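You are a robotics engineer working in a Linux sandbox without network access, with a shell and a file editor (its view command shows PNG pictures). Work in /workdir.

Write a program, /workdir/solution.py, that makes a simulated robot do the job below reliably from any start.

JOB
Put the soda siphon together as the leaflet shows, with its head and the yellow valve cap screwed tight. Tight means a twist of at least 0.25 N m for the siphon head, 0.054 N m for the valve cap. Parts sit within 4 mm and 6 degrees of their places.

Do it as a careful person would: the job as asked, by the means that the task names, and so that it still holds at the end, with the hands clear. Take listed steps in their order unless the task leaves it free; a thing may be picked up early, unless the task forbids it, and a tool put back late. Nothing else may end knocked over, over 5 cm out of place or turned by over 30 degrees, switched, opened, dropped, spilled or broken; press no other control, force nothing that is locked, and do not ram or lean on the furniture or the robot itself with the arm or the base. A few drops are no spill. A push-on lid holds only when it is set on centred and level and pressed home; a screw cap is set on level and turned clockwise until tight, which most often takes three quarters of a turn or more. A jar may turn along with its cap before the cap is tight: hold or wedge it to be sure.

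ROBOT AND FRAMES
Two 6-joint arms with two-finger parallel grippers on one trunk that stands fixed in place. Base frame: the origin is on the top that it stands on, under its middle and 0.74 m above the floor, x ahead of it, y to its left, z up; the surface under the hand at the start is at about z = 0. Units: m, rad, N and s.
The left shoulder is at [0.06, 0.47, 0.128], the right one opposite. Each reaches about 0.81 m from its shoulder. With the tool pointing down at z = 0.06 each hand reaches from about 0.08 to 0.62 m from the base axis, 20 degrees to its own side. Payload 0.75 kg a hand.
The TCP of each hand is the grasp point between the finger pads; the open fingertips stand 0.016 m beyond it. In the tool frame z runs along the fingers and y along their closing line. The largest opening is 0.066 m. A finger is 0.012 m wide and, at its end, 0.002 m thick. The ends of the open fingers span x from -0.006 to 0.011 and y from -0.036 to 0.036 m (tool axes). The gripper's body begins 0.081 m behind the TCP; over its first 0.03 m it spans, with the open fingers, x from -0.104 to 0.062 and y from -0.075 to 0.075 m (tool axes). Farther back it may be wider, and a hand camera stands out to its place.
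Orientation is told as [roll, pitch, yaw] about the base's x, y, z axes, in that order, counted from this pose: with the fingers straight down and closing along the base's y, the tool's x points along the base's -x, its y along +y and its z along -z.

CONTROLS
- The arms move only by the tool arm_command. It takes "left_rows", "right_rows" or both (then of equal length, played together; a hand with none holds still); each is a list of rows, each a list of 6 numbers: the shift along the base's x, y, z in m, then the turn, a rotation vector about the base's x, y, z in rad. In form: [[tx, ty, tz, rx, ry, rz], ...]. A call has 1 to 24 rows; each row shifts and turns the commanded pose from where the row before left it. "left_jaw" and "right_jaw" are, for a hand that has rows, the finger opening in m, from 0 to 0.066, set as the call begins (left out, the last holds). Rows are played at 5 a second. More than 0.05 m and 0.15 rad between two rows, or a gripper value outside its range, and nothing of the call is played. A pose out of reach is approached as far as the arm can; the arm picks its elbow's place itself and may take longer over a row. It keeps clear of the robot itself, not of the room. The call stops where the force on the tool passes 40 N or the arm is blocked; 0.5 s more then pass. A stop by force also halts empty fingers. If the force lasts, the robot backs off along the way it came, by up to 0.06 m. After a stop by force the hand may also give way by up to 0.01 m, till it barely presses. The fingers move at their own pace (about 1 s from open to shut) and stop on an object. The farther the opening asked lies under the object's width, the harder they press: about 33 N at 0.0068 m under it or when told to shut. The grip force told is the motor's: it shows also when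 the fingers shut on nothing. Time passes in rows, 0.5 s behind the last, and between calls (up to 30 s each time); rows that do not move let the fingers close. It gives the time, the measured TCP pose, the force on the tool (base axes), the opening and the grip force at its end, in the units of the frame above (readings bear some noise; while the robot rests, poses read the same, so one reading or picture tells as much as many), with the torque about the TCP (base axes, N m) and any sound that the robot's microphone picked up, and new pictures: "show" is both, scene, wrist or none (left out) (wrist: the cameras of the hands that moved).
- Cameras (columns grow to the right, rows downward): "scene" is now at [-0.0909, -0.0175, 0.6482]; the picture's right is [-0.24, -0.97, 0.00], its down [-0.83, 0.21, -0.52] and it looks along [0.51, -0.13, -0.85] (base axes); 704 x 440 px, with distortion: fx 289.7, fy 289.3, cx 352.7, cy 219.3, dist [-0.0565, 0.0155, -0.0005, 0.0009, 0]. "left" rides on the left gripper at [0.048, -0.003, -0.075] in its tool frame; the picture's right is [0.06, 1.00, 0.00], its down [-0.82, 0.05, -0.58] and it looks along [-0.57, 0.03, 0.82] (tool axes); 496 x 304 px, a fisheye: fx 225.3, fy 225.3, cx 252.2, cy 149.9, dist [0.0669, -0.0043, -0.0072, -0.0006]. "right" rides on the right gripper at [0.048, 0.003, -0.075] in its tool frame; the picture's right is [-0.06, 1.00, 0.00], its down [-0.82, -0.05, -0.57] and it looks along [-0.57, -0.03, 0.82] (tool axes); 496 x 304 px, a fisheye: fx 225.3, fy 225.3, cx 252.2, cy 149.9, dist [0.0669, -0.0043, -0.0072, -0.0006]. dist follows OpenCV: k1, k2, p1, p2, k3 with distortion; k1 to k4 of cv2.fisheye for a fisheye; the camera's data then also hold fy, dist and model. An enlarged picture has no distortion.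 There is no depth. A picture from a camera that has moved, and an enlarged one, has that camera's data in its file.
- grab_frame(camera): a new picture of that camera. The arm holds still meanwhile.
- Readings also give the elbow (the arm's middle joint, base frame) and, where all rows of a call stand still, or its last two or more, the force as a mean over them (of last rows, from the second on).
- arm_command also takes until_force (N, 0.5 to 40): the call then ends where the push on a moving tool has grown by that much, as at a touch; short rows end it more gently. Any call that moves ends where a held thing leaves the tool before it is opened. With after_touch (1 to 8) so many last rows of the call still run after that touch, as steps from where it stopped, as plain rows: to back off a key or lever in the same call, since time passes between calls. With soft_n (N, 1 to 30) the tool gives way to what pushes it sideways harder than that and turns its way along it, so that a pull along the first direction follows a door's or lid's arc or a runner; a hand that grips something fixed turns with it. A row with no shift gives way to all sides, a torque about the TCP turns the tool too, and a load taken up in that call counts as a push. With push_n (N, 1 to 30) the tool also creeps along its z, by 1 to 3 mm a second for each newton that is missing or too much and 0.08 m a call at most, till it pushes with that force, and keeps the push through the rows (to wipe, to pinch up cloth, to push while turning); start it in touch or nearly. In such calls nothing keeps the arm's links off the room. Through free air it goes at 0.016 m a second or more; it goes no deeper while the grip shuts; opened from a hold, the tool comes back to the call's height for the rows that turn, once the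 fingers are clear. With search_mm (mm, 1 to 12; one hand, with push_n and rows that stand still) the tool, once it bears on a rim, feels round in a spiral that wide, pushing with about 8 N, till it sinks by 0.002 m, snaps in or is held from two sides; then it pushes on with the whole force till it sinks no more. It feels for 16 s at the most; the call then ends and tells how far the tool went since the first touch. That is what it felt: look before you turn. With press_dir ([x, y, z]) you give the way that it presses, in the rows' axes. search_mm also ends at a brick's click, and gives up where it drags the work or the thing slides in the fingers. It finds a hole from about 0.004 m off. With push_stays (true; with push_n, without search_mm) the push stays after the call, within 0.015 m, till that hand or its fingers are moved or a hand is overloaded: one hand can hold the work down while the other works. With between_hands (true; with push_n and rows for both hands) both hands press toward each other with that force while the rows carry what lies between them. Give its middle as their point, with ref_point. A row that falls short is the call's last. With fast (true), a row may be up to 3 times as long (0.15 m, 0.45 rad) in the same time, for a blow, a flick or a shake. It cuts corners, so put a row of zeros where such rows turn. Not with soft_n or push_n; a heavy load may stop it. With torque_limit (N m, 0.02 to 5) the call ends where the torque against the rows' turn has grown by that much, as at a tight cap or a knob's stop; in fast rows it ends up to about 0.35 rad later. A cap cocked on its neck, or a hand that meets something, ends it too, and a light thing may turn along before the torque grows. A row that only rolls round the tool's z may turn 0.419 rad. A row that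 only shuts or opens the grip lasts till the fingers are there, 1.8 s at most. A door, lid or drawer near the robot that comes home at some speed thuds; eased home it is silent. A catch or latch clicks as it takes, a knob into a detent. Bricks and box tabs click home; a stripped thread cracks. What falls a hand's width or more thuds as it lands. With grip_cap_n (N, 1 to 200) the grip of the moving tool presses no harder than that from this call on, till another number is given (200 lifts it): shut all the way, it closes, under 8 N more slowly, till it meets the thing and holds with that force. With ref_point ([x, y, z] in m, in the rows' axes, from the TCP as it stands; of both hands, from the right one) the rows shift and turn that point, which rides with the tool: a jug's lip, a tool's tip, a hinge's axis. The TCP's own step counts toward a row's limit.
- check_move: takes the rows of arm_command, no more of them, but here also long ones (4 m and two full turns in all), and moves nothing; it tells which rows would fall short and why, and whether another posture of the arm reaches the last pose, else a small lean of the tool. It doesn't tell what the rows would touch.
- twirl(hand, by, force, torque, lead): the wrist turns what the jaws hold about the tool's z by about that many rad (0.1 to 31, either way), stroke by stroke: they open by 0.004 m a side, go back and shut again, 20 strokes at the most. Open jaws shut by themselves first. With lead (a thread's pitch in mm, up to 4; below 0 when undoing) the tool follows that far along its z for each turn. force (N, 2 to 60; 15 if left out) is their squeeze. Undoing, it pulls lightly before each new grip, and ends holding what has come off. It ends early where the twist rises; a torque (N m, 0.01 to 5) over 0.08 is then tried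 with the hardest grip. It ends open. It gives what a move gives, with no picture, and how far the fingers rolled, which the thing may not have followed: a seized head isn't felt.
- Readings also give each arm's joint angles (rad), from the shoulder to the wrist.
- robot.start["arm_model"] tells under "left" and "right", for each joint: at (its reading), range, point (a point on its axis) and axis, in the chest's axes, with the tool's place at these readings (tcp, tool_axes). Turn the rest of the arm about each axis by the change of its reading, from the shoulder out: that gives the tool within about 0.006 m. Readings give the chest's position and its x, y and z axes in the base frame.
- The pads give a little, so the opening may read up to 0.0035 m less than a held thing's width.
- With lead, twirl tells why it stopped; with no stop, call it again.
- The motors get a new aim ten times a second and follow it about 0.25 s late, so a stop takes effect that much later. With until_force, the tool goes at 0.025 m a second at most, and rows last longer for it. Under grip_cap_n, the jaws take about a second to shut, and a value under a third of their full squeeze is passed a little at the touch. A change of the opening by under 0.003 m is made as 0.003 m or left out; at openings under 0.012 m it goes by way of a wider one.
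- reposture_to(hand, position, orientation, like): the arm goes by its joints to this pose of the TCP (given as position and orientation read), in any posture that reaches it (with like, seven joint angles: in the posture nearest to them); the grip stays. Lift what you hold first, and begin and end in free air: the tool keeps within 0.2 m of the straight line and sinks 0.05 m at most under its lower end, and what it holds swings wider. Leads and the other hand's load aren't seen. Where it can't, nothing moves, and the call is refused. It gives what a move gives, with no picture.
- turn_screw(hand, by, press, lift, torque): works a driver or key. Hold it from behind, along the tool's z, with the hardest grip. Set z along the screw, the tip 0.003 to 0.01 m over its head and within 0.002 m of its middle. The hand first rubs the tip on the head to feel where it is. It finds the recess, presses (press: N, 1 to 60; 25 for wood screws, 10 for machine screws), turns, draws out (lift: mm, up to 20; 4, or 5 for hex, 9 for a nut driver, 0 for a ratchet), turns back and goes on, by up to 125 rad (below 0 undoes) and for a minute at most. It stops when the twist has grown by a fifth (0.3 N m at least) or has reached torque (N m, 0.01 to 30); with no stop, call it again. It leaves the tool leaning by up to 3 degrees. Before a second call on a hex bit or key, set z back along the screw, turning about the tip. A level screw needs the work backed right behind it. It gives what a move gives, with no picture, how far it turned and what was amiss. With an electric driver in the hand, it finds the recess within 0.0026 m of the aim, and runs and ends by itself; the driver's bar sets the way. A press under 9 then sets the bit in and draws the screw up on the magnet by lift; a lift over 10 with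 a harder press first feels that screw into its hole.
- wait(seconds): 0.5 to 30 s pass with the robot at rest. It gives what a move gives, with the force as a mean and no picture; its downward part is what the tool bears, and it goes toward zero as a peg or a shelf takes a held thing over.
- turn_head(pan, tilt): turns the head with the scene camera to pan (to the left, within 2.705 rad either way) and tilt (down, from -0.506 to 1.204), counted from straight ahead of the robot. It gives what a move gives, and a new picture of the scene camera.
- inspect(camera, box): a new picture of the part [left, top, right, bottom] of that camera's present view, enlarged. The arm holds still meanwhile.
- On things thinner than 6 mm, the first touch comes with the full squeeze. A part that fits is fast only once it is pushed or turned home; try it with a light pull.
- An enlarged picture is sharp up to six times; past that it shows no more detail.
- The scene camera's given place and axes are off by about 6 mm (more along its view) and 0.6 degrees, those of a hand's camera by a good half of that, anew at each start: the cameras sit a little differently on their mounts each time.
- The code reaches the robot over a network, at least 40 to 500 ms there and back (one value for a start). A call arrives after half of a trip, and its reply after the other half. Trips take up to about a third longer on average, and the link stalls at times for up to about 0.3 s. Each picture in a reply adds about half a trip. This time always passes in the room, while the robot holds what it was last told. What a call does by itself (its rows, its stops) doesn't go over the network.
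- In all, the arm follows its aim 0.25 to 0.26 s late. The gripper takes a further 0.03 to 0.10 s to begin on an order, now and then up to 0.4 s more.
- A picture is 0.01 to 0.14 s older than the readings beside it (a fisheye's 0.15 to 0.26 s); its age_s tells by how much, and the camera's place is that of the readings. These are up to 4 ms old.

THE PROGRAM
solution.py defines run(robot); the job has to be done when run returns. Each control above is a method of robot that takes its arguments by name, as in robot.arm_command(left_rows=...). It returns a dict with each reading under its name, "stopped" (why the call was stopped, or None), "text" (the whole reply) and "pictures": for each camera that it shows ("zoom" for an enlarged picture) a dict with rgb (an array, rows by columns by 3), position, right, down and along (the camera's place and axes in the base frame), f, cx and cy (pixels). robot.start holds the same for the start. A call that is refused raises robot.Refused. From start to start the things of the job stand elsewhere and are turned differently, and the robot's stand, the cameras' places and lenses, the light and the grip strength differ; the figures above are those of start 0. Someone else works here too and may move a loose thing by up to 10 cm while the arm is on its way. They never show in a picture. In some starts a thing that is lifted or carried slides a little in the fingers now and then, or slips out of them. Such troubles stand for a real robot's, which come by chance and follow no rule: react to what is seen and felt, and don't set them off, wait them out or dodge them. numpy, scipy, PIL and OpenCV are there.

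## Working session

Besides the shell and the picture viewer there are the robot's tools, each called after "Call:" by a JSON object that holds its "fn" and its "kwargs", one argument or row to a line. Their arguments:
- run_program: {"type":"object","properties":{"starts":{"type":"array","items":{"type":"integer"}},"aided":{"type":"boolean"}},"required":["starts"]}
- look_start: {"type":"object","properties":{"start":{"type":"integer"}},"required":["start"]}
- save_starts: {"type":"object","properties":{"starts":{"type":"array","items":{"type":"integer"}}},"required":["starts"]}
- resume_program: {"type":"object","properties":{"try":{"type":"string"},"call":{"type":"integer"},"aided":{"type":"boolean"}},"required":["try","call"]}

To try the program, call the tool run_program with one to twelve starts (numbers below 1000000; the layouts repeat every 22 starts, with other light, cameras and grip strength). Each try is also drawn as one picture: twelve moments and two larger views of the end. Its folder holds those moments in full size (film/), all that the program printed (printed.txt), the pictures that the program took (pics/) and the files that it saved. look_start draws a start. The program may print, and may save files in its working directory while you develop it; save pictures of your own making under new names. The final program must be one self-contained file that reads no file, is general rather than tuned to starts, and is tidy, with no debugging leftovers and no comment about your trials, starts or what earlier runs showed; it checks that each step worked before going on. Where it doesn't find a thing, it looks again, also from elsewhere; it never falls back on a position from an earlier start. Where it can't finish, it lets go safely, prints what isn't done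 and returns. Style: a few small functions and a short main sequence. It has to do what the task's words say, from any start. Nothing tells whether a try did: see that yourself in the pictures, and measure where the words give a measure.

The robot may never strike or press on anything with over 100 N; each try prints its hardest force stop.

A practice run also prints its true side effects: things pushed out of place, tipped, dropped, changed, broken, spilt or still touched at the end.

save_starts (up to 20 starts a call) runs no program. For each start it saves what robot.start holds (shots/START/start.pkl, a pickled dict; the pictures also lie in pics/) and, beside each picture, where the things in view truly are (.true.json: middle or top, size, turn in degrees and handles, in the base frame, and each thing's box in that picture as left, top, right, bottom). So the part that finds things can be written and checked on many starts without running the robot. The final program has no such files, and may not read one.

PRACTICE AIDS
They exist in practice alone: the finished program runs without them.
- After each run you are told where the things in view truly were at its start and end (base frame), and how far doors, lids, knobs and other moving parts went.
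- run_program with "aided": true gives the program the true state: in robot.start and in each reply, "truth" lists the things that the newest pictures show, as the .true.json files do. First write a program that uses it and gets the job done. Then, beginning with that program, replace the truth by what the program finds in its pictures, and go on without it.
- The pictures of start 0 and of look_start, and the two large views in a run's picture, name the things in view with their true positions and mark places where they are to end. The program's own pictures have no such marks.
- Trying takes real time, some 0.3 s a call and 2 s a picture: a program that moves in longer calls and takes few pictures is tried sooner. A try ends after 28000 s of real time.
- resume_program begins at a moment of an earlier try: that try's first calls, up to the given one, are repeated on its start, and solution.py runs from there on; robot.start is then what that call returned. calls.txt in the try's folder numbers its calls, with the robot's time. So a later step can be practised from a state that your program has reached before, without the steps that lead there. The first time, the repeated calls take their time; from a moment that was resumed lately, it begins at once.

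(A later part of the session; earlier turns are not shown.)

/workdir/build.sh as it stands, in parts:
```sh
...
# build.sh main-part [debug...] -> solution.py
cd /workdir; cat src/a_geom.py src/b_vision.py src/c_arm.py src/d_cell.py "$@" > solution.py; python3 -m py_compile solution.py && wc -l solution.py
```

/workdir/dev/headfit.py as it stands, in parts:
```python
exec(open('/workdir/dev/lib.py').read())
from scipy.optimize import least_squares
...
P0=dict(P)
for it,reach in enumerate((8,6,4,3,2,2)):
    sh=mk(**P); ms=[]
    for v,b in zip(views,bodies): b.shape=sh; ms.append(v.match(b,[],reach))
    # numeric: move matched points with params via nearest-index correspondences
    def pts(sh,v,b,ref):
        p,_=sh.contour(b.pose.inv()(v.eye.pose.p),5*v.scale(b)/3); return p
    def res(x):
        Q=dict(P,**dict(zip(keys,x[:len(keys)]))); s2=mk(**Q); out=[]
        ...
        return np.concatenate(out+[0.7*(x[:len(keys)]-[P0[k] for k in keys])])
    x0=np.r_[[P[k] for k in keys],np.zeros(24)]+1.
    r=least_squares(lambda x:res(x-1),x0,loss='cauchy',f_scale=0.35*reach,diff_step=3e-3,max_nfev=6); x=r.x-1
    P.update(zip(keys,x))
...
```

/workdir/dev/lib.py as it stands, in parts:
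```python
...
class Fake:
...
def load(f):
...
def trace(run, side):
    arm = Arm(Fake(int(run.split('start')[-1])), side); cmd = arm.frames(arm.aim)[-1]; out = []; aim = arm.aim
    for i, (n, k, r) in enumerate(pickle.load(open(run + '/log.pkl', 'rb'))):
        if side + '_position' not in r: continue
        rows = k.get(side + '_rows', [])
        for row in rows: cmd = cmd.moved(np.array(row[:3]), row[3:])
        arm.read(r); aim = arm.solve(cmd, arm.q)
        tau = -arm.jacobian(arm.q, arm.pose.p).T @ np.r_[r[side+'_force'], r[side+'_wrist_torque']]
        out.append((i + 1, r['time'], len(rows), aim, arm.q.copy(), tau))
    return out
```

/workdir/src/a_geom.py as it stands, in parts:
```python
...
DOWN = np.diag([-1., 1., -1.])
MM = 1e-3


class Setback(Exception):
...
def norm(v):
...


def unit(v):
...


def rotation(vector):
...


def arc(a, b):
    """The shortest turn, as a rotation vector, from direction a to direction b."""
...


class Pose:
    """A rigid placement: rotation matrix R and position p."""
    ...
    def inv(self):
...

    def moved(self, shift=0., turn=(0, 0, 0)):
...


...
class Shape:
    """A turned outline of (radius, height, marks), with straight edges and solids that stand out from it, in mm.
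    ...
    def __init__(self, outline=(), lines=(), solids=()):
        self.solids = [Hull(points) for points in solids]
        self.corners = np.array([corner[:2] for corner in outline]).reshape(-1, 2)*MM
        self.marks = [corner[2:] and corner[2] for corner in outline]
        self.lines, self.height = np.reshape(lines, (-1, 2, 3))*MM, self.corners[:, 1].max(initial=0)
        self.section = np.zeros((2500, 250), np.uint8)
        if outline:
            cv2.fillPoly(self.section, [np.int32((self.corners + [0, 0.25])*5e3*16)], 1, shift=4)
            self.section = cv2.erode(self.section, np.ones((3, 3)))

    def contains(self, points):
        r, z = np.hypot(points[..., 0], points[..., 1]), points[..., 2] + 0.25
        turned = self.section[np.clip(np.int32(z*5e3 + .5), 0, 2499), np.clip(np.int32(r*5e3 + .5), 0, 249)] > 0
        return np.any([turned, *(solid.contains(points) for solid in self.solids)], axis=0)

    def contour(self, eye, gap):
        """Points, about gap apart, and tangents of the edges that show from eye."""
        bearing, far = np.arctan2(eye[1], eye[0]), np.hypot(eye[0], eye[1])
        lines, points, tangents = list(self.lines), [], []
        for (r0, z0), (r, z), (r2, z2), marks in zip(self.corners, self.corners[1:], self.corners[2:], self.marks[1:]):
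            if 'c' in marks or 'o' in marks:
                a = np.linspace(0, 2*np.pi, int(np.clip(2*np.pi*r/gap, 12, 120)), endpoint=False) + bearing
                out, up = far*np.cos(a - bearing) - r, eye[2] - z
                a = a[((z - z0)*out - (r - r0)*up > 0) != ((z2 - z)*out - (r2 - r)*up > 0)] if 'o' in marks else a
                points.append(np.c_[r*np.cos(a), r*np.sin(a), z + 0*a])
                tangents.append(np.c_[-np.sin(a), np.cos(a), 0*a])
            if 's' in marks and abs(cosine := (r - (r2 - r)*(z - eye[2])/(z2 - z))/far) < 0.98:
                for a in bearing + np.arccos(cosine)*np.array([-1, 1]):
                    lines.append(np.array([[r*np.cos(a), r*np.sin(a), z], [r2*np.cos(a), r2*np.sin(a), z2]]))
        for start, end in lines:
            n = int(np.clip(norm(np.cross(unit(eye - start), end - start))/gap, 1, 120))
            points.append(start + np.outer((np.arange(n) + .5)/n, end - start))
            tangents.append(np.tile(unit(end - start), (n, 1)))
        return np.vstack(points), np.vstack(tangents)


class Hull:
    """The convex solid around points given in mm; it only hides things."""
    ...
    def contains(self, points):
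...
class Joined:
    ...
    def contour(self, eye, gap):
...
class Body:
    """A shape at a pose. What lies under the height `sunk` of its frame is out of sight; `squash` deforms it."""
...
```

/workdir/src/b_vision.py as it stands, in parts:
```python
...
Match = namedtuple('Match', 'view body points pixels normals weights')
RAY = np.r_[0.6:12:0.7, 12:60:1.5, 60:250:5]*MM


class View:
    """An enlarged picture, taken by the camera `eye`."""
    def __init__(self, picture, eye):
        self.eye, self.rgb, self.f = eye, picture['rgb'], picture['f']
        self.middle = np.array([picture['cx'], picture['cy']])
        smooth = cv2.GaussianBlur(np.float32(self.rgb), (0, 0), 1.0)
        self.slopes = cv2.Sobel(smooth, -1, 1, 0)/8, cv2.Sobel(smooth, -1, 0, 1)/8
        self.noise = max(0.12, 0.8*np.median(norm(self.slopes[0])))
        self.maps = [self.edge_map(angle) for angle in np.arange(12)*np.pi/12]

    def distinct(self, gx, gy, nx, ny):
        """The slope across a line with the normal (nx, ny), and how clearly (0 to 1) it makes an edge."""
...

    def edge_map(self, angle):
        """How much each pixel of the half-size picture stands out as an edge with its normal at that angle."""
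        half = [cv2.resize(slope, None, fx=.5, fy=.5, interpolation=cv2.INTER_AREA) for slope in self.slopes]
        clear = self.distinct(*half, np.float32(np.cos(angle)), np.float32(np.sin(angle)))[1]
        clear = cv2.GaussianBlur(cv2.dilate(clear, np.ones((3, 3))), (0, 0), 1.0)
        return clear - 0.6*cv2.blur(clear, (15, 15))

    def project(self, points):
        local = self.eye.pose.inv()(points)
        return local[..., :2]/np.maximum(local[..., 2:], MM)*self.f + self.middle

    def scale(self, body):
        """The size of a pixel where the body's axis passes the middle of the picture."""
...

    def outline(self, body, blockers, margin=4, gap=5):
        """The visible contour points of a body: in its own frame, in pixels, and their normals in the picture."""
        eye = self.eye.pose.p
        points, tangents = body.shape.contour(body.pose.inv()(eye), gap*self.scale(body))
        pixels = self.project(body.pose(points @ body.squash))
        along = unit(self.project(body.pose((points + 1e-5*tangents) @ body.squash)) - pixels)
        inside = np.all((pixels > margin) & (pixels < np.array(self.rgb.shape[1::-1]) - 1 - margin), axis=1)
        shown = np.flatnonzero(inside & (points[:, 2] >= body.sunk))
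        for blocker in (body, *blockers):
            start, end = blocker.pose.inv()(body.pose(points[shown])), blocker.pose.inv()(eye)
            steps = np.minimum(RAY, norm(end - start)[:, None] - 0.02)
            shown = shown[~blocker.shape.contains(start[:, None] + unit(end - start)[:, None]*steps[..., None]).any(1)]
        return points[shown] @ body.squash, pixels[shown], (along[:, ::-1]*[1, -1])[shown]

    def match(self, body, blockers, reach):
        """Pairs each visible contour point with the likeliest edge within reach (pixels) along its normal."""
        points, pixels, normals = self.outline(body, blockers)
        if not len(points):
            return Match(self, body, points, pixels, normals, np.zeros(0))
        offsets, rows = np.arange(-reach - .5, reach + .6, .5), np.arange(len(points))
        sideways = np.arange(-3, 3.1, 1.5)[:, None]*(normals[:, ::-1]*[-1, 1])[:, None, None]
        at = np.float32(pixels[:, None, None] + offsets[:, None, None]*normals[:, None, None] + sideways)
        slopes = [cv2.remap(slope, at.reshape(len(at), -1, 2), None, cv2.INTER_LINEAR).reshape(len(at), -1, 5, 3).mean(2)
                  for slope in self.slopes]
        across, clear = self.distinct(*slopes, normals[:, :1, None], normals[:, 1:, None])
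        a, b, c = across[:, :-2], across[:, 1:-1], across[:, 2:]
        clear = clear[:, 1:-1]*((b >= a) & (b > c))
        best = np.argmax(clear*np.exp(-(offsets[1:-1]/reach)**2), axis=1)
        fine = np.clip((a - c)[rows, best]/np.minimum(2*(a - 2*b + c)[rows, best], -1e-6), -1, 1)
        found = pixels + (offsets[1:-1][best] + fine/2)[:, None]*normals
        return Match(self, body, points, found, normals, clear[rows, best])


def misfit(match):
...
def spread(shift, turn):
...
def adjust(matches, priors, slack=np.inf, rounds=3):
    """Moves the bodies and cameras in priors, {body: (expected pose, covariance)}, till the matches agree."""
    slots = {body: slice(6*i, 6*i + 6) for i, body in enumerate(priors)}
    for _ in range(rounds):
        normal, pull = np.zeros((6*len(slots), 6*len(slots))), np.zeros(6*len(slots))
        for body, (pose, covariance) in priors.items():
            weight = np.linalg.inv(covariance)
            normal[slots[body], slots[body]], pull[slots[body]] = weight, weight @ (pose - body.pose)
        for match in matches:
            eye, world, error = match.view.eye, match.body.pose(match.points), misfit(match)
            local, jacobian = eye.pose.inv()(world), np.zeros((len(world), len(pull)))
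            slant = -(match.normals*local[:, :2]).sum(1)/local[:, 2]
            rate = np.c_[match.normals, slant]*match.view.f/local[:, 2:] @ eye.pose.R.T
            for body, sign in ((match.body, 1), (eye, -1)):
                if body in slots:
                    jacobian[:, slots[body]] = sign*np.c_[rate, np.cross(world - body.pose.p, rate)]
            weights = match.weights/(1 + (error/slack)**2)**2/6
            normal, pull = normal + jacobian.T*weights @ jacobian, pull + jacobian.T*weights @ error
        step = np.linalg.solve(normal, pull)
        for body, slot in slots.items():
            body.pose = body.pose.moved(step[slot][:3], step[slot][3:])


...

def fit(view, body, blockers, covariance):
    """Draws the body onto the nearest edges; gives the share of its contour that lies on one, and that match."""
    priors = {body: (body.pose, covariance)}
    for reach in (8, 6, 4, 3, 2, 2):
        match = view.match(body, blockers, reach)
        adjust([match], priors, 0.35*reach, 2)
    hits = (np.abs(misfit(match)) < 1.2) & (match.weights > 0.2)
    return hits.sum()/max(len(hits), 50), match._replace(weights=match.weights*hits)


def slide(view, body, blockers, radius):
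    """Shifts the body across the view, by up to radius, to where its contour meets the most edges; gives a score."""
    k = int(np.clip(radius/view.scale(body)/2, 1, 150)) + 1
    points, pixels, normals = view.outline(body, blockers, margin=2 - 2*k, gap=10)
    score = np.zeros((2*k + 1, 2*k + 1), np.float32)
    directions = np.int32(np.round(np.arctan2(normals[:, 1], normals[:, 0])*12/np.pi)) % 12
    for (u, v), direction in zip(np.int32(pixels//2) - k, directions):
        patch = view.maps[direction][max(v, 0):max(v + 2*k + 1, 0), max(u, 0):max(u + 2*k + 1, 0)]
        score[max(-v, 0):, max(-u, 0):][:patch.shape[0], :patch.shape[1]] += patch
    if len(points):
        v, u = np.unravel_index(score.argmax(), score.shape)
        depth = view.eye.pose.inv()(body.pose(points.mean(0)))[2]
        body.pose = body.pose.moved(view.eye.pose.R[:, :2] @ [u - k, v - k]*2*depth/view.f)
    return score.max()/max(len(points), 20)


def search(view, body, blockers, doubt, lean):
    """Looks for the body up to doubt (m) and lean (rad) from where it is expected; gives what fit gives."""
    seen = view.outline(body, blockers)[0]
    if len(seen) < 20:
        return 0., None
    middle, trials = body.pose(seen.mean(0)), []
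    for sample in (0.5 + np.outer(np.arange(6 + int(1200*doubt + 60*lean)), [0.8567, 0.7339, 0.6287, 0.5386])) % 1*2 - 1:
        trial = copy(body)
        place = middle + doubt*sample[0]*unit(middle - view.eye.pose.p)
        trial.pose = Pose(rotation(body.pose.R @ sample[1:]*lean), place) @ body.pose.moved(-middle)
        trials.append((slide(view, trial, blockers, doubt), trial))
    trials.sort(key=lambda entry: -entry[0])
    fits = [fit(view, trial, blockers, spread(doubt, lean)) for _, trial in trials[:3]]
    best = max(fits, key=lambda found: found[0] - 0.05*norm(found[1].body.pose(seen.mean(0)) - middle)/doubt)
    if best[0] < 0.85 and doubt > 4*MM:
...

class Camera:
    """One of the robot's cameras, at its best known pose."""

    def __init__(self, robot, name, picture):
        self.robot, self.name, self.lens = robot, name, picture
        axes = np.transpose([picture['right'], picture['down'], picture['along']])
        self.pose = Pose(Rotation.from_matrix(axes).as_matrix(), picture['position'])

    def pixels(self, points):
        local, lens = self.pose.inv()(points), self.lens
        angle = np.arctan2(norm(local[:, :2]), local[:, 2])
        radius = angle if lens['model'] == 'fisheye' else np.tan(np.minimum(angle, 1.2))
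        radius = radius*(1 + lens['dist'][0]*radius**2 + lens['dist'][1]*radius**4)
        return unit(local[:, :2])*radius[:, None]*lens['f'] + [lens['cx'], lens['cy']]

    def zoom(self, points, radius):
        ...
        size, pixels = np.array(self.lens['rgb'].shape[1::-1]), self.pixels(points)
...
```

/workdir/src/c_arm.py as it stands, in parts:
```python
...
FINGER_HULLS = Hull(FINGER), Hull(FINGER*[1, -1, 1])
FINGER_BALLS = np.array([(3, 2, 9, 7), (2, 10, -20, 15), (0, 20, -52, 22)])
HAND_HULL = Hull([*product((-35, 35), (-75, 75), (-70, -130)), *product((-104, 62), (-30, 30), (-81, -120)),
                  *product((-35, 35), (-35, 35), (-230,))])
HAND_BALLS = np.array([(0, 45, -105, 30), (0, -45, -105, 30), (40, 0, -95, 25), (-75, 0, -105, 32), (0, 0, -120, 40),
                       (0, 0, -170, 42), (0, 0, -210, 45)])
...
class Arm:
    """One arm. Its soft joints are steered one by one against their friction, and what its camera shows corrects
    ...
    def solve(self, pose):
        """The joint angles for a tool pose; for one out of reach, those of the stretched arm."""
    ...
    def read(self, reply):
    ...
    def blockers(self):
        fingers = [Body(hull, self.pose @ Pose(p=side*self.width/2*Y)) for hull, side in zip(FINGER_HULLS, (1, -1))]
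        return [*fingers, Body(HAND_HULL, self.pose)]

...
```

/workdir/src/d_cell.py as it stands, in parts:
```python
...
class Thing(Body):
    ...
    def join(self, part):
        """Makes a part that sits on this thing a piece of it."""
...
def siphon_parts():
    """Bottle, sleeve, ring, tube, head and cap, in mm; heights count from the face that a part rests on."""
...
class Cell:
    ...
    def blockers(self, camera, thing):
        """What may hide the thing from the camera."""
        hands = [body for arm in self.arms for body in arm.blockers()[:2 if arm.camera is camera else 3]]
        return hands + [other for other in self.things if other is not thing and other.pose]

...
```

View /workdir/v/m.png

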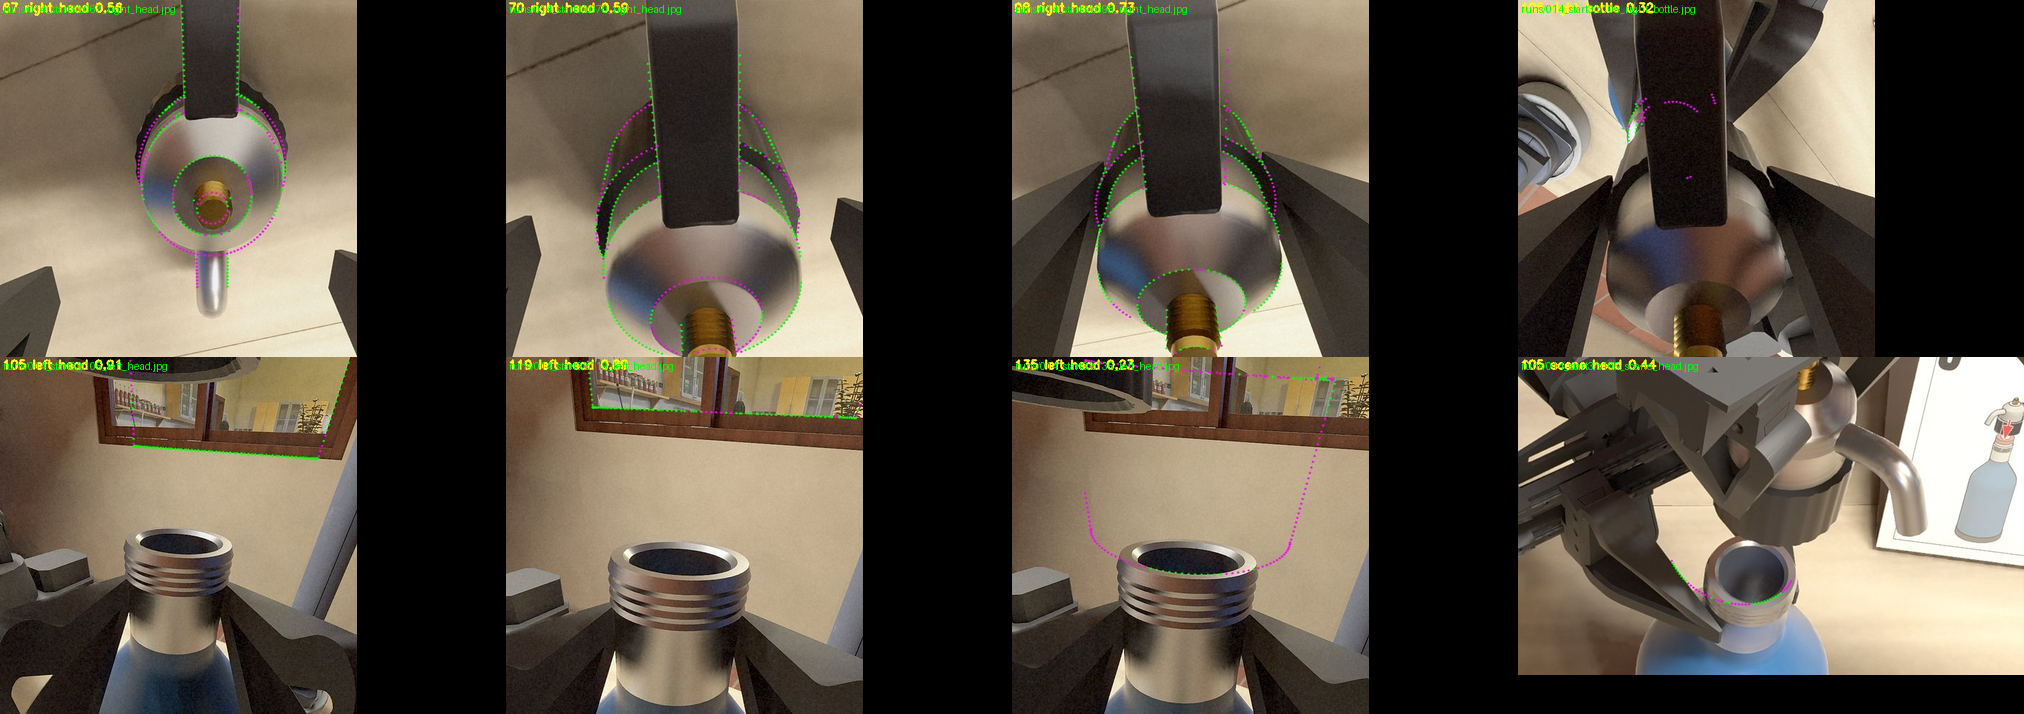

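```bash
cd /workdir; python3 - <<'E'
def sub(f, a, b):
    s=open(f).read(); assert s.count(a)==1, (f,a,s.count(a)); open(f,'w').write(s.replace(a,b))
f='src/a_geom.py'; s=open(f).read()
i=s.index("    def contains(self, points):\n        r, z"); j=s.index("    def contour(self, eye, gap):\n        \"\"\"Points")
s=s[:i]+'''    def hides(self, points, eye):
        """Which of the points lie behind the shape, seen from eye."""
        ways, far = unit(eye - points), norm(eye - points)
        hidden = np.any([far < 0, *(solid.hides(points, eye) for solid in self.solids)], axis=0)
        nearest = -(points*ways)[:, :2].sum(1)/np.maximum(norm(ways[:, :2])**2, 1e-9)
        near = np.flatnonzero(norm((points + ways*np.clip(nearest, 0, far)[:, None])[:, :2]) < self.radius)
        x, y, z = (points[near, None] + ways[near, None]*np.minimum(RAY, far[near, None])[..., None]).T
        cells = np.int32(np.clip([(z + 0.25)*5e3 + .5, np.hypot(x, y)*5e3 + .5], 0, [[[2499]], [[249]]]))
        hidden[near] |= self.section[cells[0], cells[1]].any(0)
        return hidden

'''+s[j:]
s=s.replace('''        self.lines, self.height = np.reshape(lines, (-1, 2, 3))*MM, self.corners[:, 1].max(initial=0)
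''','''        self.lines, (self.radius, self.height) = np.reshape(lines, (-1, 2, 3))*MM, self.corners.max(0, initial=0)
''')
s=s.replace('''    def contains(self, points):
        return (points @ self.faces[:, :3].T + self.faces[:, 3]).max(-1) < 0
''','''    def hides(self, points, eye):
        start, end = (np.atleast_2d(p) @ self.faces[:, :3].T + self.faces[:, 3] for p in (points, eye))
        crossing = start/(start - end + 1e-15)
        enters, leaves = np.where(start > end, crossing, 0).max(1), np.where(start > end, 1, crossing).min(1)
        return np.maximum(enters, 0) < np.minimum(leaves, 1)
''')
s=s.replace('''    def contains(self, points):
        return self.base.contains(points) | self.extra.contains(self.pose.inv()(points))
''','''    def hides(self, points, eye):
        return self.base.hides(points, eye) | self.extra.hides(self.pose.inv()(points), self.pose.inv()(eye))
''')
s=s.replace("MM = 1e-3\n","MM = 1e-3\nRAY = np.r_[0.6:12:0.7, 12:60:1.5, 60:250:3]*MM\n")
s=s.replace("np.clip(2*np.pi*r/gap, 12, 120)","np.clip(2*np.pi*r/gap, 12, 200)")
open(f,'w').write(s)
f='src/b_vision.py'; s=open(f).read()
s=s.replace("RAY = np.r_[0.6:12:0.7, 12:60:1.5, 60:250:5]*MM\n","")
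i=s.index("    def edge_map("); j=s.index("    def project(")
s=s[:i]+'''    def edge_map(self, angle, shrink):
        """How much each pixel of the shrunk picture stands out as an edge with its normal at that angle."""
        half = [cv2.resize(slope, None, fx=.5, fy=.5, interpolation=cv2.INTER_AREA) for slope in self.slopes]
        clear = self.distinct(*half, np.float32(np.cos(angle)), np.float32(np.sin(angle)))[1]
        clear = cv2.resize(clear, None, fx=2/shrink, fy=2/shrink, interpolation=cv2.INTER_AREA)
        clear = cv2.GaussianBlur(cv2.dilate(clear, np.ones((3, 3)))/2 + clear/2, (0, 0), 0.8)
        return clear - 0.6*cv2.blur(clear, (13, 13))

'''+s[j:]
s=s.replace("self.maps = [self.edge_map(angle) for angle in np.arange(12)*np.pi/12]","self.maps = {shrink: [self.edge_map(angle, shrink) for angle in np.arange(12)*np.pi/12] for shrink in (2, 4)}")
i=s.index("    def outline("); j=s.index("    def match(")
s=s[:i]+'''    def outline(self, body, blockers, margin=4, gap=5):
        """The visible contour points of a body: in its own frame, in pixels, and their normals in the picture."""
        eye = self.eye.pose.p
        points, tangents = body.shape.contour(body.pose.inv()(eye), 0.7*gap*self.scale(body))
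        pixels = self.project(body.pose(points @ body.squash))
        normals = unit(self.project(body.pose((points + 1e-5*tangents) @ body.squash)) - pixels)[:, ::-1]*[1, -1]
        inside = np.all((pixels > margin) & (pixels < np.array(self.rgb.shape[1::-1]) - 1 - margin), axis=1)
        shown = np.flatnonzero(inside & (points[:, 2] >= body.sunk))
        for blocker in (body, *blockers):
            shown = shown[~blocker.shape.hides((blocker.pose.inv() @ body.pose)(points[shown]), blocker.pose.inv()(eye))]
        shown = shown[np.unique(pixels[shown]//gap @ [1, 1000], return_index=True)[1]]
        return points[shown] @ body.squash, pixels[shown], normals[shown]

    def rates(self, points, normals, pivot):
        """How fast the pixels of points move along their normals as the points shift, and turn about the pivot."""
        local = self.eye.pose.inv()(points)
        rate = np.c_[normals, -(normals*local[:, :2]).sum(1)/local[:, 2]]*self.f/local[:, 2:] @ self.eye.pose.R.T
        return np.c_[rate, np.cross(points - pivot, rate)]

'''+s[j:]
s=s.replace('''            eye, world, error = match.view.eye, match.body.pose(match.points), misfit(match)
            local, jacobian = eye.pose.inv()(world), np.zeros((len(world), len(pull)))
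            slant = -(match.normals*local[:, :2]).sum(1)/local[:, 2]
            rate = np.c_[match.normals, slant]*match.view.f/local[:, 2:] @ eye.pose.R.T
            for body, sign in ((match.body, 1), (eye, -1)):
                if body in slots:
                    jacobian[:, slots[body]] = sign*np.c_[rate, np.cross(world - body.pose.p, rate)]
''','''            world, error, jacobian = match.body.pose(match.points), misfit(match), np.zeros((len(match.points), len(pull)))
            for body, sign in ((match.body, 1), (match.view.eye, -1)):
                if body in slots:
                    jacobian[:, slots[body]] = sign*match.view.rates(world, match.normals, body.pose.p)
''')
i=s.index("def fit("); j=s.index("class Camera")
s=s[:i]+'''def fit(view, body, blockers, covariance):
    """Draws the body onto the nearest edges; gives how well (0 to 1) they bear it out, and that match.

    That is the share of its contour that lies on an edge, averaged with the share for the way it is least held."""
    priors = {body: (body.pose, covariance)}
    for reach in (6, 4, 3, 2, 2):
        match = view.match(body, blockers, reach)
        adjust([match], priors, 0.35*reach, 2)
    hits = (np.abs(misfit(match)) < 1.2) & (match.weights > 0.2)
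    rates = view.rates(body.pose(match.points), match.normals, body.pose.p)
    floor = np.linalg.inv(spread(MM, 0.02))*20
    least = np.linalg.eigvals(np.linalg.solve(rates.T @ rates + floor, rates.T*hits @ rates + floor)).real.min()
    return (least*hits.sum()/max(hits.sum(), 40) + hits.sum()/max(len(hits), 50))/2, match._replace(weights=match.weights*hits)


def slide(view, pixels, normals, reach, shrink):
    """The shift, of up to reach pixels, at which contour points meet the most edges, and a score for it."""
    k = int(min(reach, 400)/shrink) + 1
    score = np.zeros((2*k + 1, 2*k + 1), np.float32)
    directions = np.int32(np.round(np.arctan2(normals[:, 1], normals[:, 0])*12/np.pi)) % 12
    for (u, v), direction in zip((np.int32((pixels + 0.5)//shrink) - k).tolist(), directions):
        patch = view.maps[shrink][direction][max(v, 0):max(v + 2*k + 1, 0), max(u, 0):max(u + 2*k + 1, 0)]
        score[max(-v, 0):, max(-u, 0):][:patch.shape[0], :patch.shape[1]] += patch
    v, u = np.unravel_index(score.argmax(), score.shape)
    return np.array([u - k, v - k])*shrink, score.max()/max(len(pixels), 20)


def scatter(view, body, blockers, doubt, lean, count, shrink):
    """Tries that many depths and leans of a body, each slid across the view; gives the poses, best first."""
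    reach = doubt/view.scale(body)
    points, _, normals = view.outline(body, blockers, margin=-reach/3, gap=12)
    if len(points) < 8:
        return []
    middle, trials = body.pose(points.mean(0)), []
    for sample in (0.5 + np.outer(np.arange(count), [0.8567, 0.7339, 0.6287, 0.5386])) % 1*2 - 1:
        place = middle + doubt*sample[0]*unit(middle - view.eye.pose.p)
        pose = Pose(rotation(body.pose.R @ sample[1:]*lean), place) @ body.pose.moved(-middle)
        shift, score = slide(view, view.project(pose(points)), normals, reach, shrink)
        start, end = (unit(np.r_[view.project(place) + s - view.middle, view.f]) @ view.eye.pose.R.T for s in (0, shift))
        trials.append((score, pose.moved((end - start)*norm(place - view.eye.pose.p))))
    return [pose for _, pose in sorted(trials, key=lambda trial: -trial[0])]


def search(view, body, blockers, doubt, lean):
    """Looks for the body up to doubt (m) and lean (rad) from where it is expected; gives what fit gives."""
    best, tried = (0., None), []
    for pose in scatter(view, body, blockers, doubt, lean, int(5000*doubt) + 10, 4 if doubt > 6*MM else 2)[:20]:
        if len(tried) < 5 and best[0] < 0.8 and all(norm((pose - other)/np.repeat([doubt, 2*lean], 3)) > 0.3 for other in tried):
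            tried.append(pose)
            trial = copy(body)
            trial.pose = pose
            for trial.pose in scatter(view, trial, blockers, doubt/5 + MM, lean/2.5, 40, 2)[:1]:
                best = max(best, fit(view, trial, blockers, spread(doubt, lean)), key=lambda found: found[0])
    return best


'''+s[j:]
open(f,'w').write(s)
E
cat > dev/cases.py <<'E'
exec(open('/workdir/dev/lib.py').read())
class Eye:
    def __init__(s,name,pose): s.name,s.pose=name,pose
PARTS={t.name:t for t in siphon_parts()}
def assembly(height):
    b,*rest=siphon_parts(); b.pose=Pose()
    zs=dict(zip([t.name for t in rest],(.222,.227,.235,.209,.270)))
    for t in rest:
        if zs[t.name]+t.shape.height<=height+.003 and height>.2225: t.pose=Pose(p=zs[t.name]*Z); b.join(t)
    return b
def cases(run):
    LOG=pickle.load(open(run+'/log.pkl','rb')); zooms=sorted(glob.glob(run+'/pics/*_zoom.png'),key=lambda f:int(f.split('/')[-1].split('_')[0]))
    idx=[(i+1,k['camera']) for i,(n,k,r) in enumerate(LOG) if n=='inspect']; assert len(idx)==len(zooms),(len(idx),len(zooms))
    for c in pickle.load(open(run+'/cases.pkl','rb')):
        if c['name']=='fingers': continue
        c['file']=[f for (n,cam),f in zip(idx,zooms) if n<=c['n'] and cam==c['cam']][-1]; c['run']=run
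        yield c
def setup(c):
    v=View(load(c['file']),Eye(c['cam'],Pose(*c['eye']))); t=assembly(c['height']) if c['name']=='bottle' else copy(PARTS[c['name']])
    t.pose,t.sunk,t.squash=Pose(*c['pose']),c['sunk'],c['squash']
    hs=[]; F=c['fingers']; own={'left':0,'right':1}.get(c['cam'])
    for a in (0,1): hs+=list(FINGER_HULLS)+([] if a==own else HAND_HULLS if 'HAND_HULLS' in globals() and len(F)>6 else [None])
    return v,t,[Body(h,Pose(*p)) for h,p in zip(hs,F) if h]+[Body(h,Pose(*p)) for h0,p in zip(hs,F) if not h0 for h in globals().get('HAND_HULLS') or [HAND_HULL]]
def overlay(v,b,bl,text='',size=None):
    im=(255*(v.rgb/255.)**0.7).astype(np.uint8)[...,::-1].copy(); m=v.match(b,bl,2)
    for p,e,c in zip(v.project(b.pose(m.points)),misfit(m),m.weights): cv2.circle(im,tuple(int(a) for a in np.round(p*16)),20,(0,255,0) if abs(e)<1.2 and c>.2 else (255,0,255),-1,cv2.LINE_AA,4)
    cv2.putText(im,text,(3,20),0,0.7,(0,255,255),2); return im
def sheet(ims,cols,size=330,out='/workdir/v/m.png'):
    W=np.zeros((size*((len(ims)+cols-1)//cols),size*cols,3),np.uint8)
    for k,i in enumerate(ims):
        s=size/max(i.shape[:2]); i=cv2.resize(i,None,fx=s,fy=s,interpolation=cv2.INTER_AREA)[:size,:size]; W[k//cols*size:,k%cols*size:][:i.shape[0],:i.shape[1]]=i
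    cv2.imwrite(out,W)
E
cat > dev/c1.py <<'E'
exec(open('/workdir/dev/cases.py').read())
ims=[]
for c in cases('runs/014_start3'):
    if c['n']>110: break
    v,t,bl=setup(c); t0=time.time(); h,m=search(v,t,bl,c['doubt'],c['lean'])
    print(c['n'],c['cam'],c['name'],'old %.2f new %.2f'%(c['hits'],h),m and (len(m.points),round((m.weights>0).mean(),2),(m.body.pose-t.pose)[:3]*1e3),'%.2fs'%(time.time()-t0))
    if 'head' in c['name']: ims.append(overlay(v,m.body if m else t,bl,f"{c['n']} {h:.2f}"))
sheet(ims,6)
E
python3 dev/c1.py
```

```text
21 scene bottle old 0.91 new 0.87 (306, np.float64(0.91), array([ 4.3, -9.1,  4.4])) 0.11s
30 left bottle old 0.90 new 0.87 (247, np.float64(0.9), array([ -3.2,   3.2, -16. ])) 0.11s
33 left bottle old 0.94 new 0.88 (403, np.float64(0.92), array([ 0.5,  0.1, -0.4])) 0.09s
50 left bottle old 0.92 new 0.88 (417, np.float64(0.92), array([ 0.2, -0.4,  0.2])) 0.09s
60 scene siphon head old 0.84 new 0.77 (379, np.float64(0.84), array([ 1.7, -0.9,  3.9])) 0.34s
67 right siphon head old 0.56 new 0.73 (408, np.float64(0.86), array([ 14.9, -16.5,  -0.9])) 0.38s
70 right siphon head old 0.59 new 0.39 (422, np.float64(0.58), array([-1.5, -2.9,  1.2])) 0.38s
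81 right siphon head old 0.64 new 0.48 (391, np.float64(0.62), array([-0. ,  0.7,  1.5])) 0.36s
98 right siphon head old 0.73 new 0.62 (355, np.float64(0.71), array([0.6, 0.7, 0.4])) 0.34s
105 right bottle old 0.32 new 0.06 (226, np.float64(0.11), array([-8.7,  3.5,  4. ])) 0.25s
105 right siphon head old 0.69 new 0.58 (327, np.float64(0.67), array([-0.2, -0.2,  0. ])) 0.33s
105 left bottle old 0.81 new 0.78 (230, np.float64(0.82), array([ 0.2, -0. ,  0.2])) 0.25s
105 left siphon head old 0.91 new 0.90 (61, np.float64(0.98), array([ -1.3, -14.3,   1.7])) 0.04s
105 scene bottle old 0.80 new 0.78 (131, np.float64(0.81), array([-1.8,  2.1, -1.8])) 0.18s
105 scene siphon head old 0.44 new 0.32 (42, np.float64(0.5), array([-2.7, -0.2, -1.9])) 0.21s
110 right bottle old 0.00 new 0.03 (250, np.float64(0.06), array([ 5.6, -8.5,  5.4])) 0.27s
110 right siphon head old 0.67 new 0.54 (379, np.float64(0.66), array([0.1, 0.1, 0.1])) 0.34s
110 left bottle old 0.86 new 0.82 (270, np.float64(0.87), array([-0.4, -0.1, -0. ])) 0.07s
110 left siphon head old 0.86 new 0.64 (88, np.float64(0.78), array([-4.7, 10.3, -6.6])) 0.17s
110 scene bottle old 0.85 new 0.83 (145, np.float64(0.88), array([ 2.6,  3.9, -0.3])) 0.06s
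110 scene siphon head old 0.34 new 0.27 (70, np.float64(0.36), array([-3.8,  1.6, -6.1])) 0.25s
```

View /workdir/v/m.png

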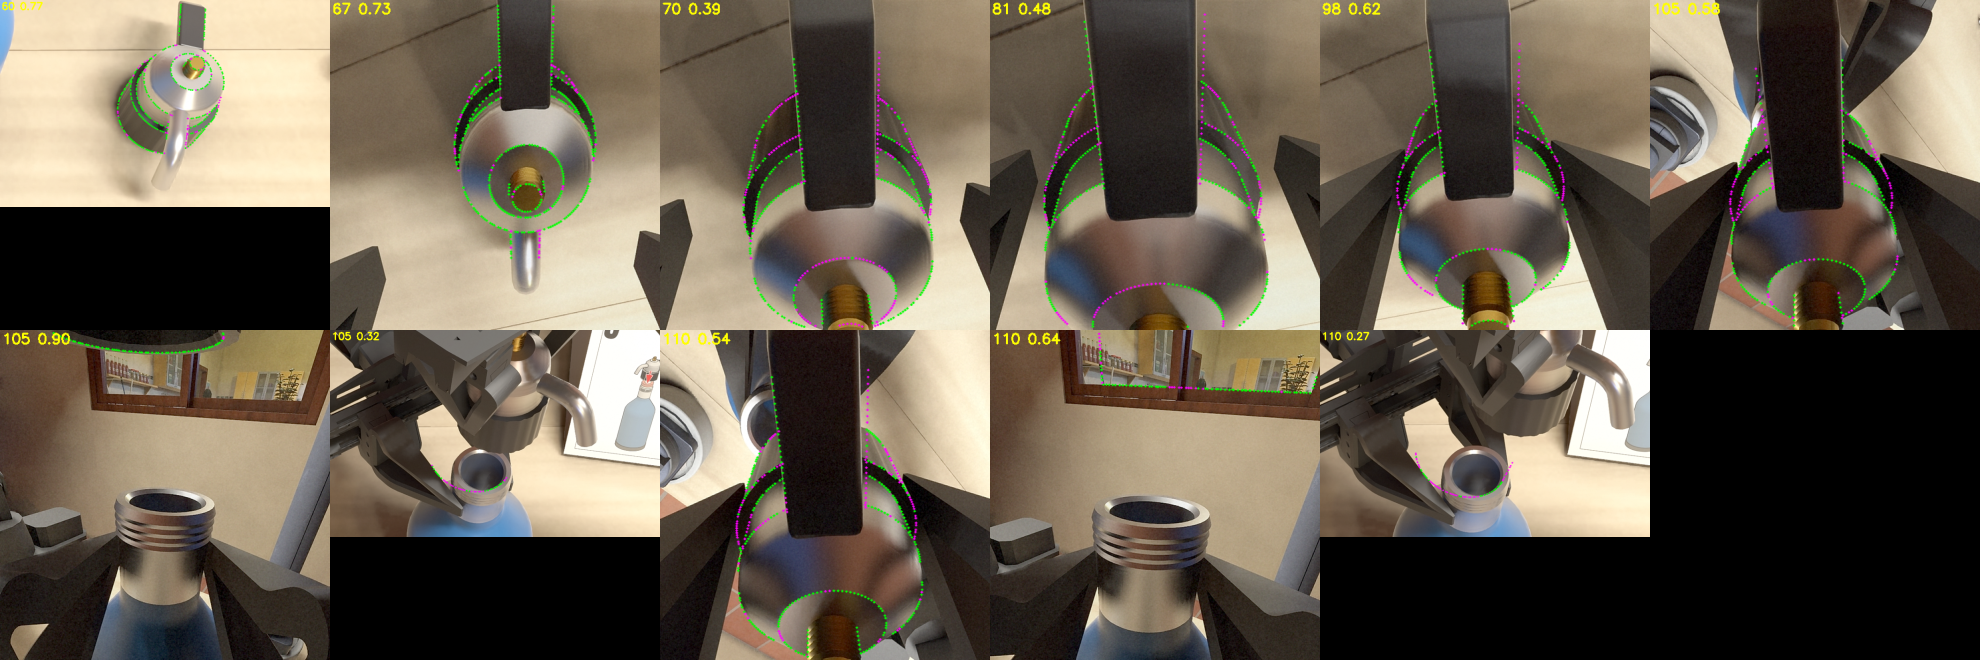

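```bash
cd /workdir; cat > dev/h1.py <<'E'
exec(open('/workdir/dev/cases.py').read())
from scipy.spatial import ConvexHull
BOX=[list(product((-22,22),(-75,75),(-68,-100))), list(product((-35,35),(-35,35),(-81,-230))), [*product((-104,-35),(-25,25),(-81,-150))], [*product((35,62),(-25,25),(-81,-120))]]
ims=[]
for k in (3,5,9,12):
  st=Fake(k).start
  for side in ('left','right'):
    a=Arm(Fake(k),side); cam=Camera(None,'scene',st['pictures']['scene']); px=cam.pixels(a.pose(np.array([[0,0,-.08]])))[0]
    if not(30<px[0]<670 and 20<px[1]<420): continue
    im=cv2.resize((255*(st['pictures']['scene']['rgb']/255.)**.55).astype(np.uint8)[...,::-1],None,fx=3,fy=3,interpolation=cv2.INTER_CUBIC)
    for b,col in zip(BOX,((0,255,0),(255,0,0),(0,0,255),(0,255,255))):
        p=np.int32(cam.pixels(a.pose(np.array(b)*MM))*3+1); cv2.polylines(im,[cv2.convexHull(p)],True,col,1)
    u,v=np.int32(px*3); ims.append(im[max(v-330,0):v+330,max(u-330,0):u+330])
sheet(ims[:4],4,480)
E
python3 dev/h1.py; python3 - <<'E'
import cv2,numpy as np,glob
fs=sorted(glob.glob('/workdir/runs/014_start3/film/*')); print([f.split('/')[-1] for f in fs])
ims=[cv2.resize((255*(cv2.imread(fs[i])/255.)**.55).astype(np.uint8)[40:300,200:480],None,fx=1.71,fy=1.71,interpolation=cv2.INTER_CUBIC) for i in (4,5,6,7)]
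a=cv2.imread('/workdir/v/m.png'); b=np.hstack(ims); b=cv2.resize(b,(a.shape[1],b.shape[0])); cv2.imwrite('/workdir/v/m.png',np.vstack([a,b]))
E
```

```text
['00_0s.png', '01_22s.png', '02_56s.png', '03_78s.png', '04_101s.png', '05_152s.png', '06_194s.png', '07_288s.png', '08_355s.png', '09_450s.png', '10_622s.png', '11_655s.png']
```

View /workdir/v/m.png

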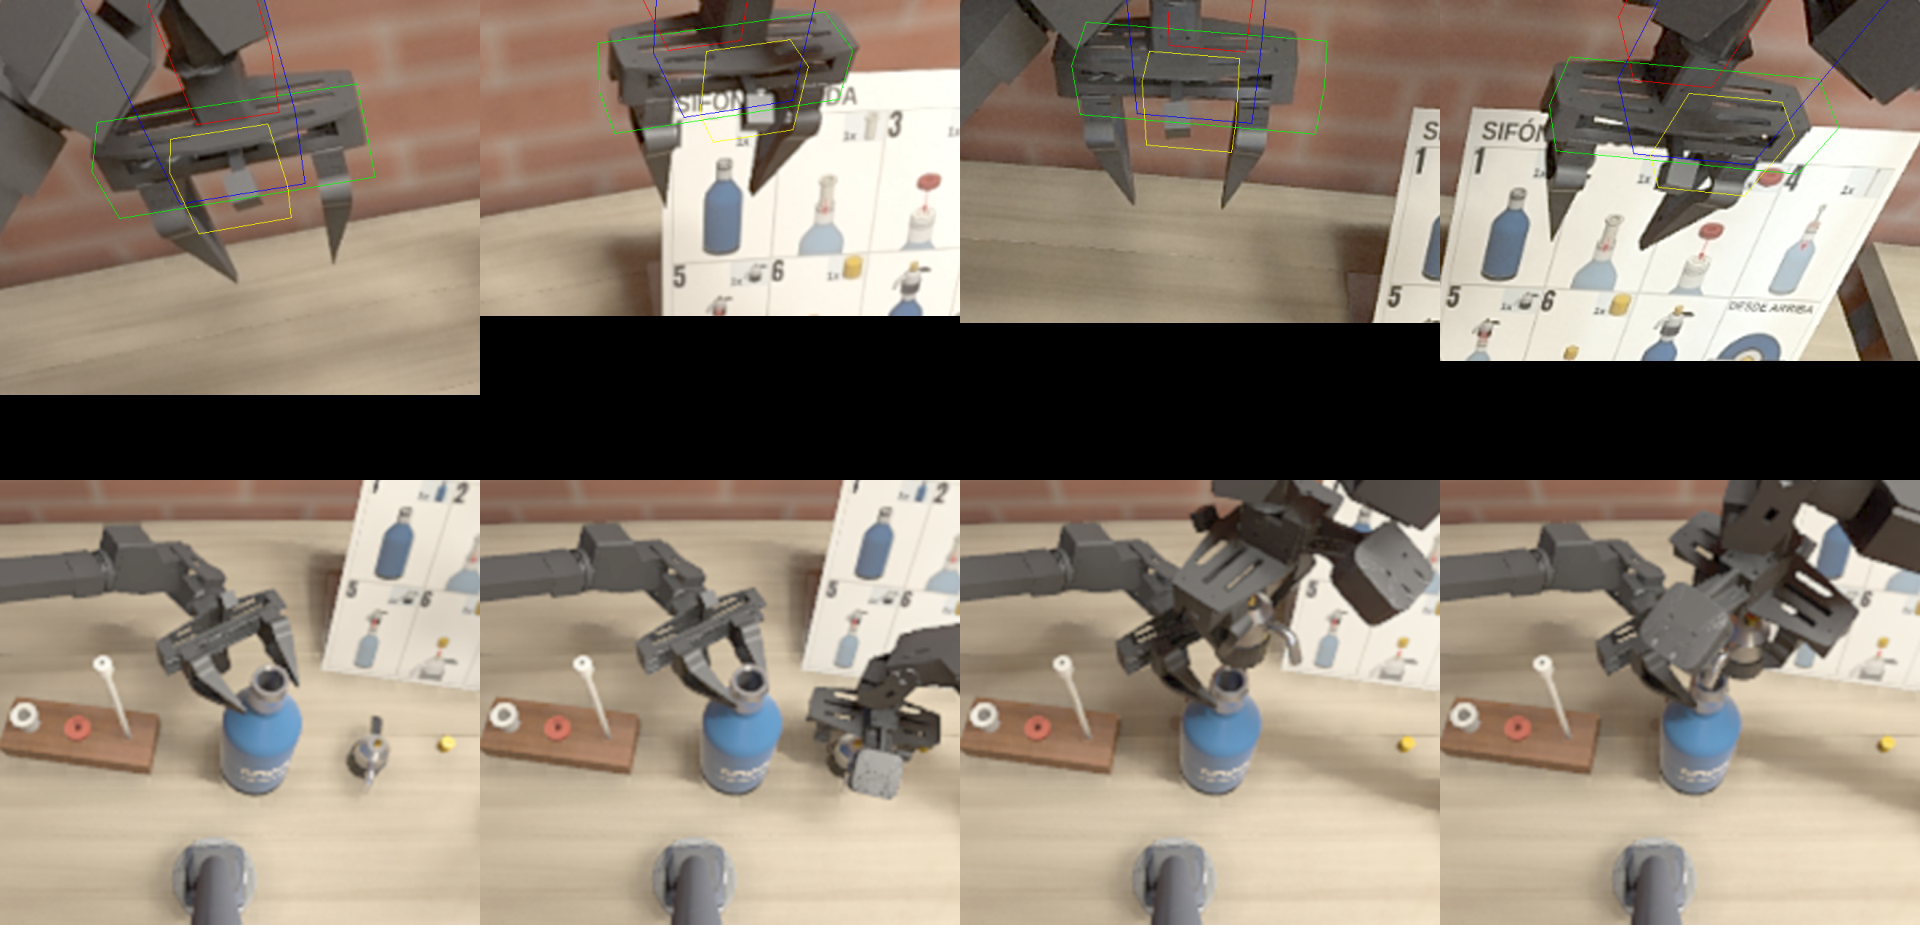

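```bash
cd /workdir; python3 - <<'E'
def sub(f, a, b):
    s=open(f).read(); assert s.count(a)==1, (f,a,s.count(a)); open(f,'w').write(s.replace(a,b))
sub('src/c_arm.py','''HAND_HULL = Hull([*product((-35, 35), (-75, 75), (-70, -130)), *product((-104, 62), (-30, 30), (-81, -120)),
                  *product((-35, 35), (-35, 35), (-230,))])
''','''HAND_HULLS = [Hull([*product(*spans)]) for spans in (((-22, 22), (-75, 75), (-72, -108)), ((-28, 28), (-28, 28), (-81, -230)),
                                                     ((-104, -40), (-23, 23), (-81, -125)), ((35, 62), (-9, 9), (-70, -100)))]
''')
sub('src/c_arm.py','return [*fingers, Body(HAND_HULL, self.pose)]','return fingers + [Body(hull, self.pose) for hull in HAND_HULLS]')
sub('src/d_cell.py','[:2 if arm.camera is camera else 3]','[:2 if arm.camera is camera else None]')
sub('src/b_vision.py','''    priors = {body: (body.pose, covariance)}
    for reach in (6, 4, 3, 2, 2):
''','''    priors, grain = {body: (body.pose, covariance)}, max(1, 0.22*MM/view.scale(body))
    for reach in np.round(grain*np.array([6, 4, 3, 2, 2])):
''')
sub('src/b_vision.py','(np.abs(misfit(match)) < 1.2)','(np.abs(misfit(match)) < 1.2*grain)')
s=open('dev/cases.py').read()
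i=s.index("    hs=[]"); j=s.index("def overlay")
s=s[:i]+'''    F=[Pose(*p) for p in c['fingers']]; own={'left':0,'right':1}.get(c['cam']); bl=[]; per=1 if len(F)<=6 else 4
    for a in (0,1):
        bl+=[Body(h,F.pop(0)) for h in FINGER_HULLS]
        if a!=own: bl+=[Body(h,F[0]) for h in HAND_HULLS]; F=F[per:]
    return v,t,bl
'''+s[j:]
s=s.replace("m=v.match(b,bl,2)","g=max(1,.22*MM/v.scale(b)); m=v.match(b,bl,round(2*g))").replace("abs(e)<1.2 and","abs(e)<1.2*g and")
open('dev/cases.py','w').write(s)
s=open('dev/headfit.py').read()
i=s.index("R='runs"); j=s.index("keys=[k")
s=s[:i].replace('lib.py','cases.py')+'''P=dict(rc=24.8,zc=29.5,rb=21.5,zb=45.5,rd=20.1,zd=52.2,rt=10.9,zt=60,rv=4.95,zv=69.8,rw=3.95,ly=6.85,lz=53.7,lz2=51,sy=5.3,sz=43.7,sz2=43)
def mk(rc,zc,rb,zb,rd,zd,rt,zt,rv,zv,rw,ly,lz,lz2,sy,sz,sz2):
    return Shape([(19.5, 0), (rc, 0, 'cs'), (rc, zc, 'c'), (rb, zc, 'cs'), (rb, zb, 'c'), (rd, zd, 'o'),
                  (rt, zt, 'c'), (rv, zt, 's'), (rv, zv), (rw, 71, 'c'), (0, 71), (0, 42), (19.5, 42)],
        lines=[[(x, s*y, z), (x2, s*y, z2)] for s in (1, -1) for x, x2, y, z, z2 in ((22, 42, ly, lz, lz2), (-24, -36, sy, sz, sz2))],
        solids=[[*product([19], (-6.4, 6.4), (lz-4, lz-.5)), *product([57], (-6.4, 6.4), (lz2-7, lz2-3))],
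                         [*product((-20, -42), (-4.8, 4.8), [43.2]), *product((-20, -42), (-3, 3), (39, 47.5))]])
views=[];bodies=[]
for fs in (['runs/013_start3/pics/%s_zoom'%n for n in ('067','077','081','094')], [c['file'] for c in cases('runs/014_start3') if c['n'] in (60,67,70,81,98) and 'head' in c['name']]):
  for i,f in enumerate(fs):
    pic=load(f); cam=Camera(None,'x',pic); v=View(pic,cam)
    if i<2: p=Pose(rotation(np.radians(-14)*Z),[.164,-.209,0])
    h,m=search(v,Body(mk(**P),p.moved(.008*Z*(i==4))),[],0.025 if i<2 else .008,0.09 if i<2 else .04); p=m.body.pose
    print(f[-12:],round(h,2),p.p*1e3,np.degrees(arc(Z,p.z))); views.append(v); bodies.append(m.body)
'''+s[j:]
s=s.replace("np.zeros(24)","np.zeros(6*len(views))").replace("(8,6,4,3,2,2)","(8,6,4,3,3)").replace("max_nfev=6","max_nfev=3").replace("/3)","/1.5)")
i=s.index("ims=[]")
s=s[:i]+'''ims=[]
for v,b in zip(views,bodies):
    b.shape=mk(**P); h,m=fit(v,b,[],spread(.003,.02)); ims.append(overlay(v,b,[],'%.2f'%h))
sheet(ims,5,390)
'''
open('dev/headfit.py','w').write(s)
E
time python3 dev/headfit.py
```

```text
ics/067_zoom 0.79 [ 169.5 -218.     8.8] [-0.6 -0.5  0. ]
ics/077_zoom 0.75 [ 174.6 -226.1   -1.4] [-3.6 -1.9  0. ]
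ics/081_zoom 0.72 [ 171.8 -223.6   -1.6] [-3.6 -1.7  0. ]
ics/094_zoom 0.66 [ 170.7 -221.6   -1.3] [-3.4 -1.6  0. ]
078_zoom.png 0.8 [ 169.4 -218.1    8.9] [-0.7 -0.5  0. ]
087_zoom.png 0.59 [ 175.3 -227.7   -1.7] [-3.4 -1.8  0. ]
091_zoom.png 0.72 [ 170.6 -225.9   -1.4] [-3.7 -1.2  0. ]
103_zoom.png 0.51 [ 170.4 -223.5   -1.3] [-3.5 -1.1  0. ]
122_zoom.png 0.58 [ 172.9 -221.4    7.5] [-2.1 -2.   0. ]
{'rc': 24.8, 'zc': 29.2, 'rb': 21.5, 'zb': 45.0, 'rd': 20.1, 'zd': 51.9, 'rt': 10.9, 'zt': 60.0, 'rv': 4.9, 'zv': 69.8, 'rw': 3.9, 'ly': 7.0, 'lz': 51.3, 'lz2': 47.8, 'sy': 5.3, 'sz': 48.1, 'sz2': 45.6}
real	2m23.559s
user	2m3.027s
sys	0m21.796s
```

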